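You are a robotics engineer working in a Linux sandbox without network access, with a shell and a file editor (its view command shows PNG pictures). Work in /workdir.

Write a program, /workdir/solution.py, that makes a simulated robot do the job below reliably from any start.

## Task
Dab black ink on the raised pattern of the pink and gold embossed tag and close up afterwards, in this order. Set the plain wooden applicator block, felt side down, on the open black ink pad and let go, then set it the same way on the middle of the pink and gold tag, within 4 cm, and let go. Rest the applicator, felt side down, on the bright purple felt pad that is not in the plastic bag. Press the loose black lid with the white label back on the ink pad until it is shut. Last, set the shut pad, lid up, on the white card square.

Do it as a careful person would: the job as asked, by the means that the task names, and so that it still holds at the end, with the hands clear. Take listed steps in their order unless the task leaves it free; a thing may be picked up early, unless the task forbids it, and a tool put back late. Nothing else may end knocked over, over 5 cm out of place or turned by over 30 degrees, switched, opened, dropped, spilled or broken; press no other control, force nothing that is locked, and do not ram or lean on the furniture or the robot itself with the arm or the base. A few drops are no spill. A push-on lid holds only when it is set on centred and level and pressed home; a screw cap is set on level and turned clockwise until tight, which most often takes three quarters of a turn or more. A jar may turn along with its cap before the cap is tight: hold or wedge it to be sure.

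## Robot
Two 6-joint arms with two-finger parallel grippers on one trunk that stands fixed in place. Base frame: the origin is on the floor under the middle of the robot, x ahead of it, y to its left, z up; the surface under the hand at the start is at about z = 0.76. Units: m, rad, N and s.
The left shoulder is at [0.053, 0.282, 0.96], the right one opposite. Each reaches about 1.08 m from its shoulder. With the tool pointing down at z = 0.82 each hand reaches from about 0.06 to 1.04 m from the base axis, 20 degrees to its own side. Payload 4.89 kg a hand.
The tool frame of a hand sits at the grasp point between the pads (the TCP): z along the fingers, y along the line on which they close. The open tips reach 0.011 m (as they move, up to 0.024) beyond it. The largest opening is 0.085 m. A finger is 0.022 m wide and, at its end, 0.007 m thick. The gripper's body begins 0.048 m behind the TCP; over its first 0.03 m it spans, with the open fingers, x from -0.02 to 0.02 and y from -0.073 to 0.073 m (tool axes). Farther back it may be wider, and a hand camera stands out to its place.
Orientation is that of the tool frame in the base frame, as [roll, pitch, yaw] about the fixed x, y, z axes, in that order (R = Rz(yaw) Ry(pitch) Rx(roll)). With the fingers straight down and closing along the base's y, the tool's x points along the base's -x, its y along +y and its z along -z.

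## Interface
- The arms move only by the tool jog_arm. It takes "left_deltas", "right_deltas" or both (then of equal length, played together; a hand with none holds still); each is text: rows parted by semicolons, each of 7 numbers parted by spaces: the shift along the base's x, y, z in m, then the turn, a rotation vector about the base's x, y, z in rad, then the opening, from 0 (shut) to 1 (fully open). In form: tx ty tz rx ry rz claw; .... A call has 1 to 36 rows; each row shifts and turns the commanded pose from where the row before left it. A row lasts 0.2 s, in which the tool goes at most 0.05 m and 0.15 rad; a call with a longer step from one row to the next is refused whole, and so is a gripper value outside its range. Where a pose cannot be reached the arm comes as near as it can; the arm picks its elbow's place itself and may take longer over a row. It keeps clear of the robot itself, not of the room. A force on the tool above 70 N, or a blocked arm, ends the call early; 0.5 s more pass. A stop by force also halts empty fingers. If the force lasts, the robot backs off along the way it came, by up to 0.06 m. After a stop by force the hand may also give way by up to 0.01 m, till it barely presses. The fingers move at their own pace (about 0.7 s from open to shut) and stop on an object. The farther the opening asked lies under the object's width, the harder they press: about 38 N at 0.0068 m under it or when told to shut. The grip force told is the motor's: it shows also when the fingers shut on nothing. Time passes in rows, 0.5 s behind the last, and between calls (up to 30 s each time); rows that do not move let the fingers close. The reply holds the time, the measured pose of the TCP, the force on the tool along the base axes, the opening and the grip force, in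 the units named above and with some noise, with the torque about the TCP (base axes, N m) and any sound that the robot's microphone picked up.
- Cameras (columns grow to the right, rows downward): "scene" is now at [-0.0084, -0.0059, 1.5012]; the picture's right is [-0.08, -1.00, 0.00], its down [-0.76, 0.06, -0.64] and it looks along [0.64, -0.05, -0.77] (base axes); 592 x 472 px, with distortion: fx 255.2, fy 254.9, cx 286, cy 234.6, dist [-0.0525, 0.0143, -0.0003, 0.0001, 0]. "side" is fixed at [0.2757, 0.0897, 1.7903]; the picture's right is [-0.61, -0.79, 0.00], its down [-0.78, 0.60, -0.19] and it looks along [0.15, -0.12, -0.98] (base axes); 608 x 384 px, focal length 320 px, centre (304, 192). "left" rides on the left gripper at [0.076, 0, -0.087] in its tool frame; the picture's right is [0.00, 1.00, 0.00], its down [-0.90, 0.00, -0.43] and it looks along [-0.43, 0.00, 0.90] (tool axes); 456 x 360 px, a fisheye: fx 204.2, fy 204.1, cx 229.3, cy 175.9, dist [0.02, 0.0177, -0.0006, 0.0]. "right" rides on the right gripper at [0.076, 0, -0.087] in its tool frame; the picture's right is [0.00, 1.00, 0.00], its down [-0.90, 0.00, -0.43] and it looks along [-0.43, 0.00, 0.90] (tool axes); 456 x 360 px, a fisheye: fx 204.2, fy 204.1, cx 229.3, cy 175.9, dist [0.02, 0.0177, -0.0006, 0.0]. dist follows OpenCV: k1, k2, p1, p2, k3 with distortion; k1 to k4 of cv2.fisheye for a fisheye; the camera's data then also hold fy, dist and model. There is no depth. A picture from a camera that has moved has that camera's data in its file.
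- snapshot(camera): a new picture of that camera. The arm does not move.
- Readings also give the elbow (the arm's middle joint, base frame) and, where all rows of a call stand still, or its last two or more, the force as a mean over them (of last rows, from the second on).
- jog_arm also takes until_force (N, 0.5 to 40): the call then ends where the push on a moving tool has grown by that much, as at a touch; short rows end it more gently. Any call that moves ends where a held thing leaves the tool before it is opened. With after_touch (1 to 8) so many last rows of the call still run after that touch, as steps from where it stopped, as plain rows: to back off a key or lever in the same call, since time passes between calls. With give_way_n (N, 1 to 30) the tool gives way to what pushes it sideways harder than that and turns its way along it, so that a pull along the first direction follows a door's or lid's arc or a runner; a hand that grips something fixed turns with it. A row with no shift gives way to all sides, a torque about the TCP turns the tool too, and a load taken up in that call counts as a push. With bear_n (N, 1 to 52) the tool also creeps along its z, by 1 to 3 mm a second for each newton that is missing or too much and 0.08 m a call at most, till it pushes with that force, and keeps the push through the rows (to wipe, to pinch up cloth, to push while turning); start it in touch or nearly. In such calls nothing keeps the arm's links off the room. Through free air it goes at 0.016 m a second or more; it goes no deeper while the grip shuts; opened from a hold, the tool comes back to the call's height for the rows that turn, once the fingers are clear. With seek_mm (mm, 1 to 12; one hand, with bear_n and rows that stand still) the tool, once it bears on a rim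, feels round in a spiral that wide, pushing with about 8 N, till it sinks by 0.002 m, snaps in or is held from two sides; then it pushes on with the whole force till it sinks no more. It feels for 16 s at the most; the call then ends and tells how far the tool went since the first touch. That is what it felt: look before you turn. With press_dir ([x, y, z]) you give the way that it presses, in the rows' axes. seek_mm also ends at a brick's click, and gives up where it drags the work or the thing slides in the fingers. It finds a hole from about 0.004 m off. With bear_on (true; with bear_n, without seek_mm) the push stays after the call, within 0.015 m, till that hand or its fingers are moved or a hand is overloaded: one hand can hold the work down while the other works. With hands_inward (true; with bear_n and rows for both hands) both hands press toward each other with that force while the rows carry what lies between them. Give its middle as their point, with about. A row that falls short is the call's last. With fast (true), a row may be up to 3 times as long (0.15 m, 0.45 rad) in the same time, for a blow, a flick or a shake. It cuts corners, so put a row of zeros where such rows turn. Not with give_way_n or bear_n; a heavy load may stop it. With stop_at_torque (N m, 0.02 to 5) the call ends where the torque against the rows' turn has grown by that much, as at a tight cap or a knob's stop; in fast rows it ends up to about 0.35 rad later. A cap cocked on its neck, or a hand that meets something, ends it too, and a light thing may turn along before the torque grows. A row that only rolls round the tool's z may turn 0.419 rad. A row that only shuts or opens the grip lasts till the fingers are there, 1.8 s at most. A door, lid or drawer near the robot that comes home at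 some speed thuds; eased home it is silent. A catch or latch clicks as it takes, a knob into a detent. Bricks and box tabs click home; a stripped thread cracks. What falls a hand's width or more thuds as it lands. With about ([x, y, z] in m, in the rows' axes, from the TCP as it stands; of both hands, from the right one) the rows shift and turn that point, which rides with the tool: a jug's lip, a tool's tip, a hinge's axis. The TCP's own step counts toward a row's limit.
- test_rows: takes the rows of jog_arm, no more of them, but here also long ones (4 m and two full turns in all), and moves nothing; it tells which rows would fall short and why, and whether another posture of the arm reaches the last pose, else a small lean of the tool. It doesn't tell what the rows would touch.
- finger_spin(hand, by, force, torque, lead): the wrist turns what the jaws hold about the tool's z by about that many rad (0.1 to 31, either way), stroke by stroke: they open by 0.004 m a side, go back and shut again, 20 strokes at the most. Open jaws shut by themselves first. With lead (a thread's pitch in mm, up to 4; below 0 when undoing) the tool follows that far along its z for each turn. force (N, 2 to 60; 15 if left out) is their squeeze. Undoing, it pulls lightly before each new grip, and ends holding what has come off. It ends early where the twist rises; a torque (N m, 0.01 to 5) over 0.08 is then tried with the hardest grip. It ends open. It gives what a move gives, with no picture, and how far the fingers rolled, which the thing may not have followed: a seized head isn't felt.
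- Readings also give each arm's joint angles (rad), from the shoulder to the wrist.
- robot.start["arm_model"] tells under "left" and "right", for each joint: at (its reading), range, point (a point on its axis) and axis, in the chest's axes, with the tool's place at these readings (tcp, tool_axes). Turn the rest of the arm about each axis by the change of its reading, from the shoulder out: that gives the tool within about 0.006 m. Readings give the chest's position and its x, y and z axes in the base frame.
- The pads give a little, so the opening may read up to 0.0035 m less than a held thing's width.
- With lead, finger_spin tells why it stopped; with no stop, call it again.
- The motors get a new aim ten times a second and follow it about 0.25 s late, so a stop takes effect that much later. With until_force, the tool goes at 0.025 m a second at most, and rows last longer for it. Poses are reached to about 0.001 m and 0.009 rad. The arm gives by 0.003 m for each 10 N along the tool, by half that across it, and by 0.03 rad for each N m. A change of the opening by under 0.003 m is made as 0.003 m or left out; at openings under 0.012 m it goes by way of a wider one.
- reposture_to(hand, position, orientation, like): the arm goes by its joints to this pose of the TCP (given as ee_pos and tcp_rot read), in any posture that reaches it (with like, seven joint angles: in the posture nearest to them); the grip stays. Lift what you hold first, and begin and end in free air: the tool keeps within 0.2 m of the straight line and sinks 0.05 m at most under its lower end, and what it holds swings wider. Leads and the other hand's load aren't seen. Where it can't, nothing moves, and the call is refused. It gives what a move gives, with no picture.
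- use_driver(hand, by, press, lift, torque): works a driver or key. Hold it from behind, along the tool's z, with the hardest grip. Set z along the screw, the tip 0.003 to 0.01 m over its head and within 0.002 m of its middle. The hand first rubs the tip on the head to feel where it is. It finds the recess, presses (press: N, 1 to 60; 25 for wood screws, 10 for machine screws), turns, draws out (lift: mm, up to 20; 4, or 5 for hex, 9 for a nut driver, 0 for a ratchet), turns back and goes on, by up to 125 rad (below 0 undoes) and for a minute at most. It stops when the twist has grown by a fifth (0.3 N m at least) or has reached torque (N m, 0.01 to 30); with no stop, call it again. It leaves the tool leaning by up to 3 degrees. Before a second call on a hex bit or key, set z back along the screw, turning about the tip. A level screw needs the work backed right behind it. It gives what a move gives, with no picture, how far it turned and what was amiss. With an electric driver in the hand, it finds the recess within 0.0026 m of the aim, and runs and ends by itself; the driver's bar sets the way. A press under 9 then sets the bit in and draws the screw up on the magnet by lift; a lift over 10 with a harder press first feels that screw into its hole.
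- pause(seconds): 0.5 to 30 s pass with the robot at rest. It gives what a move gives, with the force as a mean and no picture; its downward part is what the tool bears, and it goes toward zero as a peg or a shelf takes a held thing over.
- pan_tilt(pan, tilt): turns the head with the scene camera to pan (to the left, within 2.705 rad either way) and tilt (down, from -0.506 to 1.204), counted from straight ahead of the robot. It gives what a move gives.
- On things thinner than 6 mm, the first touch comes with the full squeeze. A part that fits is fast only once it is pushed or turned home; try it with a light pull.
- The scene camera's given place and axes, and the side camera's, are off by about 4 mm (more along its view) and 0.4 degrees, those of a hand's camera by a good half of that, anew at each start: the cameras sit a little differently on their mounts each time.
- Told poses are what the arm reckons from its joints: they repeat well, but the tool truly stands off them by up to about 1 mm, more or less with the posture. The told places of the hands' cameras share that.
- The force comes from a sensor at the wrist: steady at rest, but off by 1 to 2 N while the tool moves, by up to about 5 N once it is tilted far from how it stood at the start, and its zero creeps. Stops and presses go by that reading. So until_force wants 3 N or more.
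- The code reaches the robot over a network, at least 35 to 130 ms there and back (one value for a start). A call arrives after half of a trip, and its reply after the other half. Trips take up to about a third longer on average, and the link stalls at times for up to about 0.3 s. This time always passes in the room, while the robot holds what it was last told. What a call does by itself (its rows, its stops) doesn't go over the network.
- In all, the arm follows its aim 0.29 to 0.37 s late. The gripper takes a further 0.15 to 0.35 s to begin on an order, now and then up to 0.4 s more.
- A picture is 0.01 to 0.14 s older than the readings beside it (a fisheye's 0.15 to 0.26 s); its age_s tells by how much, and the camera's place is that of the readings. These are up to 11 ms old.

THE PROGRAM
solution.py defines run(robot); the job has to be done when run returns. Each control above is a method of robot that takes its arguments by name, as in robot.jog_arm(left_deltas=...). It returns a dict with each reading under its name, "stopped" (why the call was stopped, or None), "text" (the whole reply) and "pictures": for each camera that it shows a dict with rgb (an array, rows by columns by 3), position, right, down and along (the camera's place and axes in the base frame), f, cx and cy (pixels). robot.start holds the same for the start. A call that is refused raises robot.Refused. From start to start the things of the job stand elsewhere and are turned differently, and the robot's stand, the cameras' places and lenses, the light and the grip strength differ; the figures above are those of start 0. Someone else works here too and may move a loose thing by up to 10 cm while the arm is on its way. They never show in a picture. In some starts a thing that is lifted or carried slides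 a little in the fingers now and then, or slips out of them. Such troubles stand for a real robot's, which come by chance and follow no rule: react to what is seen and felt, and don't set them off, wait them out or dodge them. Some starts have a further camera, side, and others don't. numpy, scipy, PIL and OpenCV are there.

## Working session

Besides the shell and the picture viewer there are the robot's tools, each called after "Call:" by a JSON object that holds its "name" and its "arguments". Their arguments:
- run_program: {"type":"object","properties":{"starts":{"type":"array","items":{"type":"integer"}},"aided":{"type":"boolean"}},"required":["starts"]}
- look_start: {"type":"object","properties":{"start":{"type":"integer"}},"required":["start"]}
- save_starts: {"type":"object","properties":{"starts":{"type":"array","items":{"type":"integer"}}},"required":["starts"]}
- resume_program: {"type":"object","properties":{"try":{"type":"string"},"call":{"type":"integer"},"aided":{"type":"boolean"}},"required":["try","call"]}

Start 0 reads:
t: 0.0
left_ee_pos: [0.538, 0.2612, 1.019]
left_tcp_rot: [3.141, 0.0, -3.141]
left_wrist_force: [0.0, 0.0, 0.0]
left_moment: [0.0, 0.0, 0.0]
left_gripper_width: 0.0853
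left_gripper_force: 0.1
left_joint angles: [0.051, 0.031, 0.0, 1.861, 1.892, 1.571, 0.051]
left_elbow: [0.073, 0.4121, 1.3849]
right_ee_pos: [0.5284, -0.2785, 1.0438]
right_tcp_rot: [-3.141, 0.0, -3.141]
right_wrist_force: [0.0, 0.0, 0.0]
right_moment: [0.0, 0.0, 0.0]
right_gripper_width: 0.0853
right_gripper_force: 0.1
right_joint angles: [0.016, -0.021, 0.0, 1.847, 1.826, 1.571, 0.016]
right_elbow: [0.0509, -0.413, 1.385]
chest position: [0.0001, -0.0001, 0.96]
chest axes: [[1.0, -0.0002, 0.0], [0.0002, 1.0, 0.0], [0.0, 0.0, 1.0]]
head pan, tilt: [-0.075, 0.873]
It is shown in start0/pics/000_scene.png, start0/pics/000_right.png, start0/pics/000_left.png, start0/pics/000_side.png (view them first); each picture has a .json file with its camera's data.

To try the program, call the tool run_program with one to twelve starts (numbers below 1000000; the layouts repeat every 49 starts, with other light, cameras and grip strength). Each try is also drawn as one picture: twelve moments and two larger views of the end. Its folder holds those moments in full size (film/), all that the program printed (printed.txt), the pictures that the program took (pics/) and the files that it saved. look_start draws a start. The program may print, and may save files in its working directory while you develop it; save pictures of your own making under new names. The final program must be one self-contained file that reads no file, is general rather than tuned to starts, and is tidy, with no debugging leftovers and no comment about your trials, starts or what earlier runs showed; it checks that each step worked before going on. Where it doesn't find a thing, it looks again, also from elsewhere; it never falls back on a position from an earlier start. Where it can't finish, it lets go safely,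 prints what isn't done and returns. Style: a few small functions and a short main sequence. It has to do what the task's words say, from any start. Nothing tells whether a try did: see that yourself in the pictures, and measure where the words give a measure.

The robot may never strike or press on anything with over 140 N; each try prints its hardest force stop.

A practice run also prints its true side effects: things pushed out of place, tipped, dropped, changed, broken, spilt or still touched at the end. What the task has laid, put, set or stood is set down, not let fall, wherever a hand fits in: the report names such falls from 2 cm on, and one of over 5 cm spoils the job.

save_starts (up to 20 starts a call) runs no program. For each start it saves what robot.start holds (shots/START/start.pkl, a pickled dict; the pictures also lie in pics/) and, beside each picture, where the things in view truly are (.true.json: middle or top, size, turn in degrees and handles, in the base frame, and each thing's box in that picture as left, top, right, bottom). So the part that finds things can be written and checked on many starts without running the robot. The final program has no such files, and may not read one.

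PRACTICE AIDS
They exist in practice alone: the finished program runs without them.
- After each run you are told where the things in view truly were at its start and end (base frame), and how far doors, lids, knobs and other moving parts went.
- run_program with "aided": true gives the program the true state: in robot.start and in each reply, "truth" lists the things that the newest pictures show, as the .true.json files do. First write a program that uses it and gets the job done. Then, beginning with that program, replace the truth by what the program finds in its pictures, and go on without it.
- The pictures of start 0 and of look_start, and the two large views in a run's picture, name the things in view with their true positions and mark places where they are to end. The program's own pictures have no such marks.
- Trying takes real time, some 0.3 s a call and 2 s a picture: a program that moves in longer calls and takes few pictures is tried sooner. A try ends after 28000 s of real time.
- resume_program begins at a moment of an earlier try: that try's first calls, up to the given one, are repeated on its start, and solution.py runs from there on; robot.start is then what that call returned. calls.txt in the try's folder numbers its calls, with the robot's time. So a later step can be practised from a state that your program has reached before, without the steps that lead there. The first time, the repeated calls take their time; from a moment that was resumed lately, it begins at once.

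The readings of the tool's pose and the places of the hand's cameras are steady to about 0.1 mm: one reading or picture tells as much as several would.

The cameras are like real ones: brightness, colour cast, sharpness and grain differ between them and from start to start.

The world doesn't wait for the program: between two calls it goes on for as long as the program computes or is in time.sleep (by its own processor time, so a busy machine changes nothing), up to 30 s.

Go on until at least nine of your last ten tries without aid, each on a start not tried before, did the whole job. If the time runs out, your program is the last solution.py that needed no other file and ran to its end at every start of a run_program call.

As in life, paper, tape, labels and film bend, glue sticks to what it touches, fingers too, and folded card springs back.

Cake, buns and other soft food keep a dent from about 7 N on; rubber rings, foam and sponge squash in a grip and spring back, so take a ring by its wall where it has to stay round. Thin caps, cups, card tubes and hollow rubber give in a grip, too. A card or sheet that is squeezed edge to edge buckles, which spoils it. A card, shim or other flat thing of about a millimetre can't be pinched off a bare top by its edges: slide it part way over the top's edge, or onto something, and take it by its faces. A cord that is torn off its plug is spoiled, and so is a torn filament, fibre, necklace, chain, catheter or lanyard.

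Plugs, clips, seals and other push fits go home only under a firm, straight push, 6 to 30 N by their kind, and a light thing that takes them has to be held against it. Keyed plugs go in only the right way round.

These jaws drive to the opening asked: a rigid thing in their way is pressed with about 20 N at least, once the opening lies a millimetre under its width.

```bash
cd /workdir; ls -laR . | head -50; for f in start0/pics/*.json; do echo $f; cat $f; echo; done; python3 -c "import cv2, numpy, scipy, sys; print(cv2.__version__, numpy.__version__, scipy.__version__, sys.version)"; nproc; free -g
```

```text
.:
total 16
drwxr-xr-x  4 agent agent 4096 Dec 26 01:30 .
drwxr-xr-x 22 root  root  4096 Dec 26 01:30 ..
drwxr-xr-x  2 agent agent 4096 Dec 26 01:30 pics
drwxr-xr-x  3 agent agent 4096 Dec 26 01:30 start0

./pics:
total 8
drwxr-xr-x 2 agent agent 4096 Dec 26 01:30 .
drwxr-xr-x 4 agent agent 4096 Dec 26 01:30 ..

./start0:
total 12
drwxr-xr-x 3 agent agent 4096 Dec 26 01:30 .
drwxr-xr-x 4 agent agent 4096 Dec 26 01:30 ..
drwxr-xr-x 2 agent agent 4096 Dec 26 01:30 pics

./start0/pics:
total 1332
drwxr-xr-x 2 agent agent   4096 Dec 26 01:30 .
drwxr-xr-x 3 agent agent   4096 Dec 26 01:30 ..
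-rw-r--r-- 1 agent agent    267 Jan  1  1970 000_left.json
-rw-r--r-- 1 agent agent 284840 Jan  1  1970 000_left.png
-rw-r--r-- 1 agent agent    267 Jan  1  1970 000_right.json
-rw-r--r-- 1 agent agent 287473 Jan  1  1970 000_right.png
-rw-r--r-- 1 agent agent    277 Jan  1  1970 000_scene.json
-rw-r--r-- 1 agent agent 369235 Jan  1  1970 000_scene.png
-rw-r--r-- 1 agent agent    198 Jan  1  1970 000_side.json
-rw-r--r-- 1 agent agent 386534 Jan  1  1970 000_side.png
start0/pics/000_left.json
{"position": [0.4607, 0.2613, 1.1068], "right": [-0.0006, 1.0, -0.002], "down": [0.9024, 0.0014, 0.4309], "along": [0.4309, -0.0015, -0.9024], "f": 204.2, "cx": 229.3, "cy": 175.9, "fy": 204.1, "dist": [0.02, 0.0177, -0.0006, 0.0], "model": "fisheye", "age_s": 0.228}
start0/pics/000_right.json
{"position": [0.4532, -0.2785, 1.1319], "right": [-0.0004, 1.0, -0.0019], "down": [0.9019, 0.0012, 0.432], "along": [0.432, -0.0015, -0.9019], "f": 204.2, "cx": 229.3, "cy": 175.9, "fy": 204.1, "dist": [0.02, 0.0177, -0.0006, 0.0], "model": "fisheye", "age_s": 0.184}
start0/pics/000_scene.json
{"position": [-0.0084, -0.0059, 1.5012], "right": [-0.0758, -0.9971, 0.0], "down": [-0.7638, 0.058, -0.6429], "along": [0.641, -0.0487, -0.766], "f": 255.2, "cx": 286.0, "cy": 234.6, "fy": 254.9, "dist": [-0.0525, 0.0143, -0.0003, 0.0001, 0], "model": "radial", "age_s": 0.073}
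start0/pics/000_side.json
{"position": [0.2757, 0.0897, 1.7903], "right": [-0.6099, -0.7925, 0.0], "down": [-0.7782, 0.5989, -0.1889], "along": [0.1497, -0.1152, -0.982], "f": 319.5, "cx": 304.0, "cy": 192.0, "age_s": 0.079}
4.12.0 2.3.5 1.16.1 3.13.15 (main, Aug  5 2026, 12:25:43) [GCC 15.3.0]
2
               total        used        free      shared  buff/cache   available
Mem:               3           0           3           0           0           3
Swap:              0           0           0
```

View /workdir/start0/pics/000_scene.png

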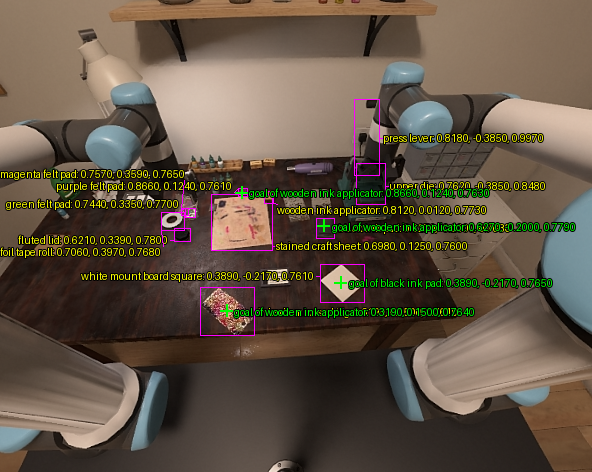

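View /workdir/start0/pics/000_right.png

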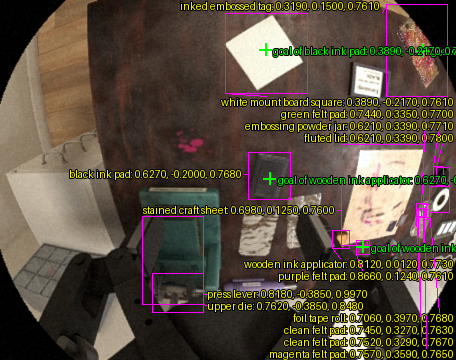

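View /workdir/start0/pics/000_left.png

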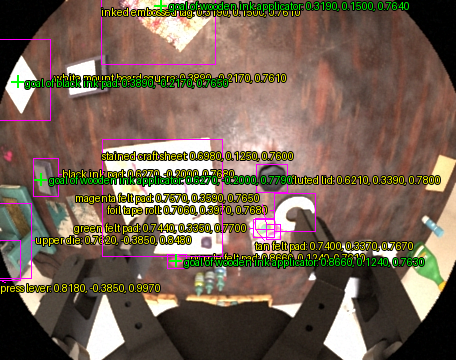

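View /workdir/start0/pics/000_side.png

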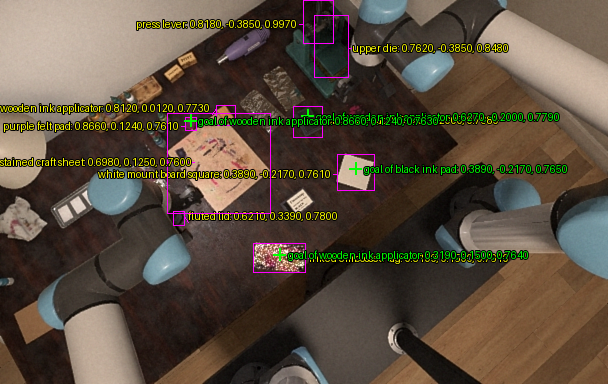

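Call:
{"name": "save_starts", "arguments": {"starts": [0,1,2,3,4,5,6,7,8,9,10,11,12,13,14,15,16,17,18,19]}}

```text
shots/0: start.pkl, pics/000_scene.true.json, pics/000_right.true.json, pics/000_left.true.json, pics/000_side.true.json
shots/1: start.pkl, pics/000_scene.true.json, pics/000_right.true.json, pics/000_left.true.json, pics/000_side.true.json
shots/2: start.pkl, pics/000_scene.true.json, pics/000_right.true.json, pics/000_left.true.json, pics/000_side.true.json
shots/3: start.pkl, pics/000_scene.true.json, pics/000_right.true.json, pics/000_left.true.json, pics/000_side.true.json
shots/4: start.pkl, pics/000_scene.true.json, pics/000_right.true.json, pics/000_left.true.json, pics/000_side.true.json
shots/5: start.pkl, pics/000_scene.true.json, pics/000_right.true.json, pics/000_left.true.json, pics/000_side.true.json
shots/6: start.pkl, pics/000_scene.true.json, pics/000_right.true.json, pics/000_left.true.json, pics/000_side.true.json
shots/7: start.pkl, pics/000_scene.true.json, pics/000_right.true.json, pics/000_left.true.json, pics/000_side.true.json
shots/8: start.pkl, pics/000_scene.true.json, pics/000_right.true.json, pics/000_left.true.json, pics/000_side.true.json
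shots/9: start.pkl, pics/000_scene.true.json, pics/000_right.true.json, pics/000_left.true.json, pics/000_side.true.json
shots/10: start.pkl, pics/000_scene.true.json, pics/000_right.true.json, pics/000_left.true.json, pics/000_side.true.json
shots/11: start.pkl, pics/000_scene.true.json, pics/000_right.true.json, pics/000_left.true.json, pics/000_side.true.json
shots/12: start.pkl, pics/000_scene.true.json, pics/000_right.true.json, pics/000_left.true.json, pics/000_side.true.json
shots/13: start.pkl, pics/000_scene.true.json, pics/000_right.true.json, pics/000_left.true.json, pics/000_side.true.json
shots/14: start.pkl, pics/000_scene.true.json, pics/000_right.true.json, pics/000_left.true.json, pics/000_side.true.json
shots/15: start.pkl, pics/000_scene.true.json, pics/000_right.true.json, pics/000_left.true.json, pics/000_side.true.json
shots/16: start.pkl, pics/000_scene.true.json, pics/000_right.true.json, pics/000_left.true.json, pics/000_side.true.json
shots/17: start.pkl, pics/000_scene.true.json, pics/000_right.true.json, pics/000_left.true.json, pics/000_side.true.json
shots/18: start.pkl, pics/000_scene.true.json, pics/000_right.true.json, pics/000_left.true.json, pics/000_side.true.json
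shots/19: start.pkl, pics/000_scene.true.json, pics/000_right.true.json, pics/000_left.true.json, pics/000_side.true.json
```

```bash
cd /workdir; ls -R shots/0; cat shots/0/pics/000_scene.true.json; echo; python3 -c "
import pickle
d=pickle.load(open('shots/0/start.pkl','rb'))
for k,v in d.items():
    if k=='pictures':
        for c,p in v.items(): print(c,{a:(b.shape if hasattr(b,'shape') else b) for a,b in p.items()})
    else: print(k,':',v)
"
```

```text
shots/0:
pics
start.pkl

shots/0/pics:
000_left.json
000_left.png
000_left.true.json
000_right.json
000_right.png
000_right.true.json
000_scene.json
000_scene.png
000_scene.true.json
000_side.json
000_side.png
000_side.true.json
{"time_s": 0.0, "things": [{"name": "wooden ink applicator", "centre": [0.812, 0.012, 0.773], "size": [0.056, 0.036, 0.021], "yaw": 178.0, "tilt": 0, "foot_top_z": [0.763, 0.783], "box": [264, 191, 273, 203]}, {"name": "black ink pad", "centre": [0.627, -0.2, 0.768], "size": [0.096, 0.066, 0.016], "yaw": 170.0, "tilt": 0, "foot_top_z": [0.76, 0.776], "box": [316, 218, 334, 238]}, {"name": "inked embossed tag", "centre": [0.319, 0.15, 0.761], "size": [0.079, 0.158, 0.001], "yaw": 138.0, "tilt": 0, "foot_top_z": [0.76, 0.761], "box": [200, 287, 254, 335]}, {"name": "purple felt pad", "centre": [0.866, 0.124, 0.761], "corners": [[0.891, 0.117, 0.761], [0.868, 0.147, 0.761], [0.841, 0.131, 0.761], [0.866, 0.103, 0.761]], "top_z": 0.761, "own_corners": [[0.841, 0.131, 0.761], [0.866, 0.103, 0.761], [0.886, 0.113, 0.761], [0.868, 0.147, 0.761]], "lies_open": 1.0, "box": [238, 188, 247, 196]}, {"name": "white mount board square", "centre": [0.389, -0.217, 0.761], "size": [0.1, 0.1, 0.002], "yaw": -55.0, "tilt": 0, "foot_top_z": [0.76, 0.762], "box": [320, 264, 364, 302]}, {"name": "fluted lid",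 "centre": [0.621, 0.339, 0.78], "size": [0.053, 0.053, 0.012], "yaw": -120.0, "tilt": 0, "foot_top_z": [0.774, 0.786], "box": [174, 228, 190, 241]}, {"name": "embossing powder jar", "centre": [0.621, 0.339, 0.771], "size": [0.045, 0.045, 0.023], "yaw": -120.0, "tilt": 0, "foot_top_z": [0.76, 0.783]}, {"name": "press lever", "centre": [0.818, -0.385, 0.997], "handles": [[0.83, -0.385, 1.142]], "moves": "turns", "axis": [0.0, -1.0, 0.0], "pivot": [0.81, -0.385, 0.902], "now": -0.0, "shut_open": [0.0, 80.0], "box": [354, 99, 379, 175]}, {"name": "upper die", "centre": [0.762, -0.385, 0.848], "moves": "slides", "axis": [0.0, 0.0, -1.0], "now": -0.0, "shut_open": [0.0, 0.038], "box": [356, 163, 385, 204]}, {"name": "green felt pad", "centre": [0.744, 0.335, 0.77], "corners": [[0.764, 0.323, 0.774], [0.751, 0.357, 0.77], [0.723, 0.345, 0.766], [0.739, 0.313, 0.771]], "top_z": 0.774, "own_corners": [[0.723, 0.345, 0.766], [0.739, 0.313, 0.771], [0.764, 0.323, 0.774], [0.751, 0.357, 0.77]], "lies_open": 1.0, "box": [185, 208, 195, 217]}, {"name": "foil tape roll", "centre": [0.706, 0.397, 0.768], "size": [0.083, 0.084, 0.015], "yaw": -90.0, "tilt": 0, "foot_top_z": [0.76, 0.775], "box": [161, 212, 184, 230]}, {"name": "tan felt pad", "centre": [0.74, 0.337, 0.767], "corners": [[0.757, 0.323, 0.771], [0.749, 0.359, 0.766], [0.722, 0.353, 0.763], [0.734, 0.316, 0.768]], "top_z": 0.771, "own_corners": [[0.722, 0.353, 0.763], [0.734, 0.316, 0.768], [0.757, 0.323, 0.771], [0.749, 0.359, 0.766]], "lies_open": 1.0}, {"name": "stained craft sheet", "centre": [0.698, 0.125, 0.76], "corners": [[0.844, 0.024, 0.763], [0.83, 0.244, 0.76], [0.552, 0.226, 0.76], [0.566, 0.006, 0.76]], "top_z": 0.763, "own_corners": [[0.552, 0.226, 0.76], [0.566, 0.006, 0.76], [0.844, 0.024, 0.763], [0.83, 0.244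, 0.76]], "lies_open": 1.0, "box": [211, 194, 272, 250]}, {"name": "clean felt pad", "centre": [0.745, 0.327, 0.763], "corners": [[0.77, 0.328, 0.762], [0.735, 0.348, 0.762], [0.721, 0.326, 0.764], [0.755, 0.307, 0.765]], "top_z": 0.765, "own_corners": [[0.735, 0.348, 0.762], [0.721, 0.326, 0.764], [0.755, 0.307, 0.765], [0.77, 0.328, 0.762]], "lies_open": 1.0}, {"name": "clean felt pad", "centre": [0.752, 0.329, 0.767], "corners": [[0.767, 0.344, 0.769], [0.742, 0.343, 0.764], [0.739, 0.314, 0.766], [0.762, 0.314, 0.769]], "top_z": 0.769, "own_corners": [[0.742, 0.343, 0.764], [0.739, 0.314, 0.766], [0.762, 0.314, 0.769], [0.767, 0.344, 0.769]], "lies_open": 1.0}, {"name": "magenta felt pad", "centre": [0.757, 0.359, 0.765], "corners": [[0.779, 0.367, 0.768], [0.748, 0.372, 0.762], [0.735, 0.352, 0.762], [0.767, 0.344, 0.767]], "top_z": 0.768, "own_corners": [[0.748, 0.372, 0.762], [0.735, 0.352, 0.762], [0.767, 0.344, 0.767], [0.779, 0.367, 0.768]], "lies_open": 1.0, "box": [181, 208, 188, 215]}]}
stopped : None
text : t: 0.0
left_ee_pos: [0.538, 0.2612, 1.019]
left_tcp_rot: [3.141, 0.0, -3.141]
left_wrist_force: [0.0, 0.0, 0.0]
left_moment: [0.0, 0.0, 0.0]
left_gripper_width: 0.0853
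left_gripper_force: 0.1
left_joint angles: [0.051, 0.031, 0.0, 1.861, 1.892, 1.571, 0.051]
left_elbow: [0.073, 0.4121, 1.3849]
right_ee_pos: [0.5284, -0.2785, 1.0438]
right_tcp_rot: [-3.141, 0.0, -3.141]
right_wrist_force: [0.0, 0.0, 0.0]
right_moment: [0.0, 0.0, 0.0]
right_gripper_width: 0.0853
right_gripper_force: 0.1
right_joint angles: [0.016, -0.021, 0.0, 1.847, 1.826, 1.571, 0.016]
right_elbow: [0.0509, -0.413, 1.385]
chest position: [0.0001, -0.0001, 0.96]
chest axes: [[1.0, -0.0002, 0.0], [0.0002, 1.0, 0.0], [0.0, 0.0, 1.0]]
head pan, tilt: [-0.075, 0.873]
t : 0.0
left_ee_pos : [0.538, 0.2612, 1.019]
left_tcp_rot : [3.141, 0.0, -3.141]
left_wrist_force : [0.0, 0.0, 0.0]
left_moment : [0.0, 0.0, 0.0]
left_gripper_width : 0.0853
left_gripper_force : 0.1
left_joint angles : [0.051, 0.031, 0.0, 1.861, 1.892, 1.571, 0.051]
left_elbow : [0.073, 0.4121, 1.3849]
right_ee_pos : [0.5284, -0.2785, 1.0438]
right_tcp_rot : [-3.141, 0.0, -3.141]
right_wrist_force : [0.0, 0.0, 0.0]
right_moment : [0.0, 0.0, 0.0]
right_gripper_width : 0.0853
right_gripper_force : 0.1
right_joint angles : [0.016, -0.021, 0.0, 1.847, 1.826, 1.571, 0.016]
right_elbow : [0.0509, -0.413, 1.385]
chest position : [0.0001, -0.0001, 0.96]
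chest axes : [[1.0, -0.0002, 0.0], [0.0002, 1.0, 0.0], [0.0, 0.0, 1.0]]
head pan, tilt : [-0.075, 0.873]
scene {'position': (3,), 'right': (3,), 'down': (3,), 'along': (3,), 'f': 255.2, 'cx': 286.0, 'cy': 234.6, 'fy': 254.9, 'dist': (5,), 'model': 'radial', 'age_s': 0.073, 'rgb': (472, 592, 3)}
right {'position': (3,), 'right': (3,), 'down': (3,), 'along': (3,), 'f': 204.2, 'cx': 229.3, 'cy': 175.9, 'fy': 204.1, 'dist': (4,), 'model': 'fisheye', 'age_s': 0.184, 'rgb': (360, 456, 3)}
left {'position': (3,), 'right': (3,), 'down': (3,), 'along': (3,), 'f': 204.2, 'cx': 229.3, 'cy': 175.9, 'fy': 204.1, 'dist': (4,), 'model': 'fisheye', 'age_s': 0.228, 'rgb': (360, 456, 3)}
side {'position': (3,), 'right': (3,), 'down': (3,), 'along': (3,), 'f': 319.5, 'cx': 304.0, 'cy': 192.0, 'age_s': 0.079, 'rgb': (384, 608, 3)}
arm_model : {'left': {'at': [0.05131, 0.03142, 0.0, 1.86017, 1.89106, 1.57062, 0.05114], 'range': [[-2.96706, 2.96706], [-1.65806, 1.95477], [0.0, 0.0], [0.03491, 2.86234], [-1.15192, 4.76475], [-2.96706, 2.96706], [-3.05433, 3.05433]], 'point': [[0.06, 0.42, 0.0], [0.0529, 0.2822, 0.0], [0.0529, 0.2822, 0.0], [0.073, 0.4123, 0.4248], [0.4445, 0.3933, 0.3012], [0.438, 0.2664, 0.3012], [0.5378, 0.2613, 0.2011]], 'axis': [[0.0, 0.0, -1.0], [0.0512, 0.9987, 0.0], [0.0, 0.0, 0.0], [0.0512, 0.9987, 0.0], [-0.0512, -0.9987, 0.0], [0.9987, -0.0512, -0.0005], [0.0005, 0.0001, 1.0]], 'slides': [False, False, False, False, False, False, False], 'tcp': [0.5377, 0.2613, 0.0591], 'tool_axes': [[-1.0, 0.0001, 0.0005], [0.0001, 1.0, -0.0001], [-0.0005, -0.0001, -1.0]]}, 'right': {'at': [0.01623, -0.02059, 0.0, 1.84638, 1.82631, 1.5708, 0.01641], 'range': [[-2.96706, 2.96706], [-1.65806, 1.95477], [0.0, 0.0], [0.03491, 2.86234], [-1.15192, 4.76475], [-2.96706, 2.96706], [-3.05433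, 3.05433]], 'point': [[0.06, -0.42, 0.0], [0.0578, -0.282, 0.0], [0.0578, -0.282, 0.0], [0.0512, -0.4131, 0.4249], [0.4304, -0.407, 0.326], [0.4284, -0.28, 0.326], [0.5284, -0.2784, 0.2261]], 'axis': [[0.0, 0.0, 1.0], [-0.0162, 0.9999, 0.0], [0.0, 0.0, 0.0], [-0.0162, 0.9999, 0.0], [0.0162, -0.9999, 0.0], [-0.9999, -0.0162, -0.0005], [0.0005, 0.0, -1.0]], 'slides': [False, False, False, False, False, False, False], 'tcp': [0.5285, -0.2784, 0.084], 'tool_axes': [[-1.0, 0.0003, -0.0005], [0.0003, 1.0, 0.0], [0.0005, 0.0, -1.0]]}}
```

Call:
{"name": "save_starts", "arguments": {"starts": [20,21,22,23,24,25,26,27,28,29,30,31,32,33,34,35,36,37,38,39]}}

```text
shots/20: start.pkl, pics/000_scene.true.json, pics/000_right.true.json, pics/000_left.true.json, pics/000_side.true.json
shots/21: start.pkl, pics/000_scene.true.json, pics/000_right.true.json, pics/000_left.true.json, pics/000_side.true.json
shots/22: start.pkl, pics/000_scene.true.json, pics/000_right.true.json, pics/000_left.true.json, pics/000_side.true.json
shots/23: start.pkl, pics/000_scene.true.json, pics/000_right.true.json, pics/000_left.true.json, pics/000_side.true.json
shots/24: start.pkl, pics/000_scene.true.json, pics/000_right.true.json, pics/000_left.true.json, pics/000_side.true.json
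shots/25: start.pkl, pics/000_scene.true.json, pics/000_right.true.json, pics/000_left.true.json, pics/000_side.true.json
shots/26: start.pkl, pics/000_scene.true.json, pics/000_right.true.json, pics/000_left.true.json, pics/000_side.true.json
shots/27: start.pkl, pics/000_scene.true.json, pics/000_right.true.json, pics/000_left.true.json, pics/000_side.true.json
shots/28: start.pkl, pics/000_scene.true.json, pics/000_right.true.json, pics/000_left.true.json, pics/000_side.true.json
shots/29: start.pkl, pics/000_scene.true.json, pics/000_right.true.json, pics/000_left.true.json, pics/000_side.true.json
shots/30: start.pkl, pics/000_scene.true.json, pics/000_right.true.json, pics/000_left.true.json, pics/000_side.true.json
shots/31: start.pkl, pics/000_scene.true.json, pics/000_right.true.json, pics/000_left.true.json, pics/000_side.true.json
shots/32: start.pkl, pics/000_scene.true.json, pics/000_right.true.json, pics/000_left.true.json, pics/000_side.true.json
shots/33: start.pkl, pics/000_scene.true.json, pics/000_right.true.json, pics/000_left.true.json, pics/000_side.true.json
shots/34: start.pkl, pics/000_scene.true.json, pics/000_right.true.json, pics/000_left.true.json, pics/000_side.true.json
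shots/35: start.pkl, pics/000_scene.true.json, pics/000_right.true.json, pics/000_left.true.json, pics/000_side.true.json
shots/36: start.pkl, pics/000_scene.true.json, pics/000_right.true.json, pics/000_left.true.json, pics/000_side.true.json
shots/37: start.pkl, pics/000_scene.true.json, pics/000_right.true.json, pics/000_left.true.json, pics/000_side.true.json
shots/38: start.pkl, pics/000_scene.true.json, pics/000_right.true.json, pics/000_left.true.json, pics/000_side.true.json
shots/39: start.pkl, pics/000_scene.true.json, pics/000_right.true.json, pics/000_left.true.json, pics/000_side.true.json
```

Call:
{"name": "save_starts", "arguments": {"starts": [40,41,42,43,44,45,46,47,48]}}

```text
shots/40: start.pkl, pics/000_scene.true.json, pics/000_right.true.json, pics/000_left.true.json, pics/000_side.true.json
shots/41: start.pkl, pics/000_scene.true.json, pics/000_right.true.json, pics/000_left.true.json, pics/000_side.true.json
shots/42: start.pkl, pics/000_scene.true.json, pics/000_right.true.json, pics/000_left.true.json, pics/000_side.true.json
shots/43: start.pkl, pics/000_scene.true.json, pics/000_right.true.json, pics/000_left.true.json, pics/000_side.true.json
shots/44: start.pkl, pics/000_scene.true.json, pics/000_right.true.json, pics/000_left.true.json, pics/000_side.true.json
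shots/45: start.pkl, pics/000_scene.true.json, pics/000_right.true.json, pics/000_left.true.json, pics/000_side.true.json
shots/46: start.pkl, pics/000_scene.true.json, pics/000_right.true.json, pics/000_left.true.json, pics/000_side.true.json
shots/47: start.pkl, pics/000_scene.true.json, pics/000_right.true.json, pics/000_left.true.json, pics/000_side.true.json
shots/48: start.pkl, pics/000_scene.true.json, pics/000_right.true.json, pics/000_left.true.json, pics/000_side.true.json
```

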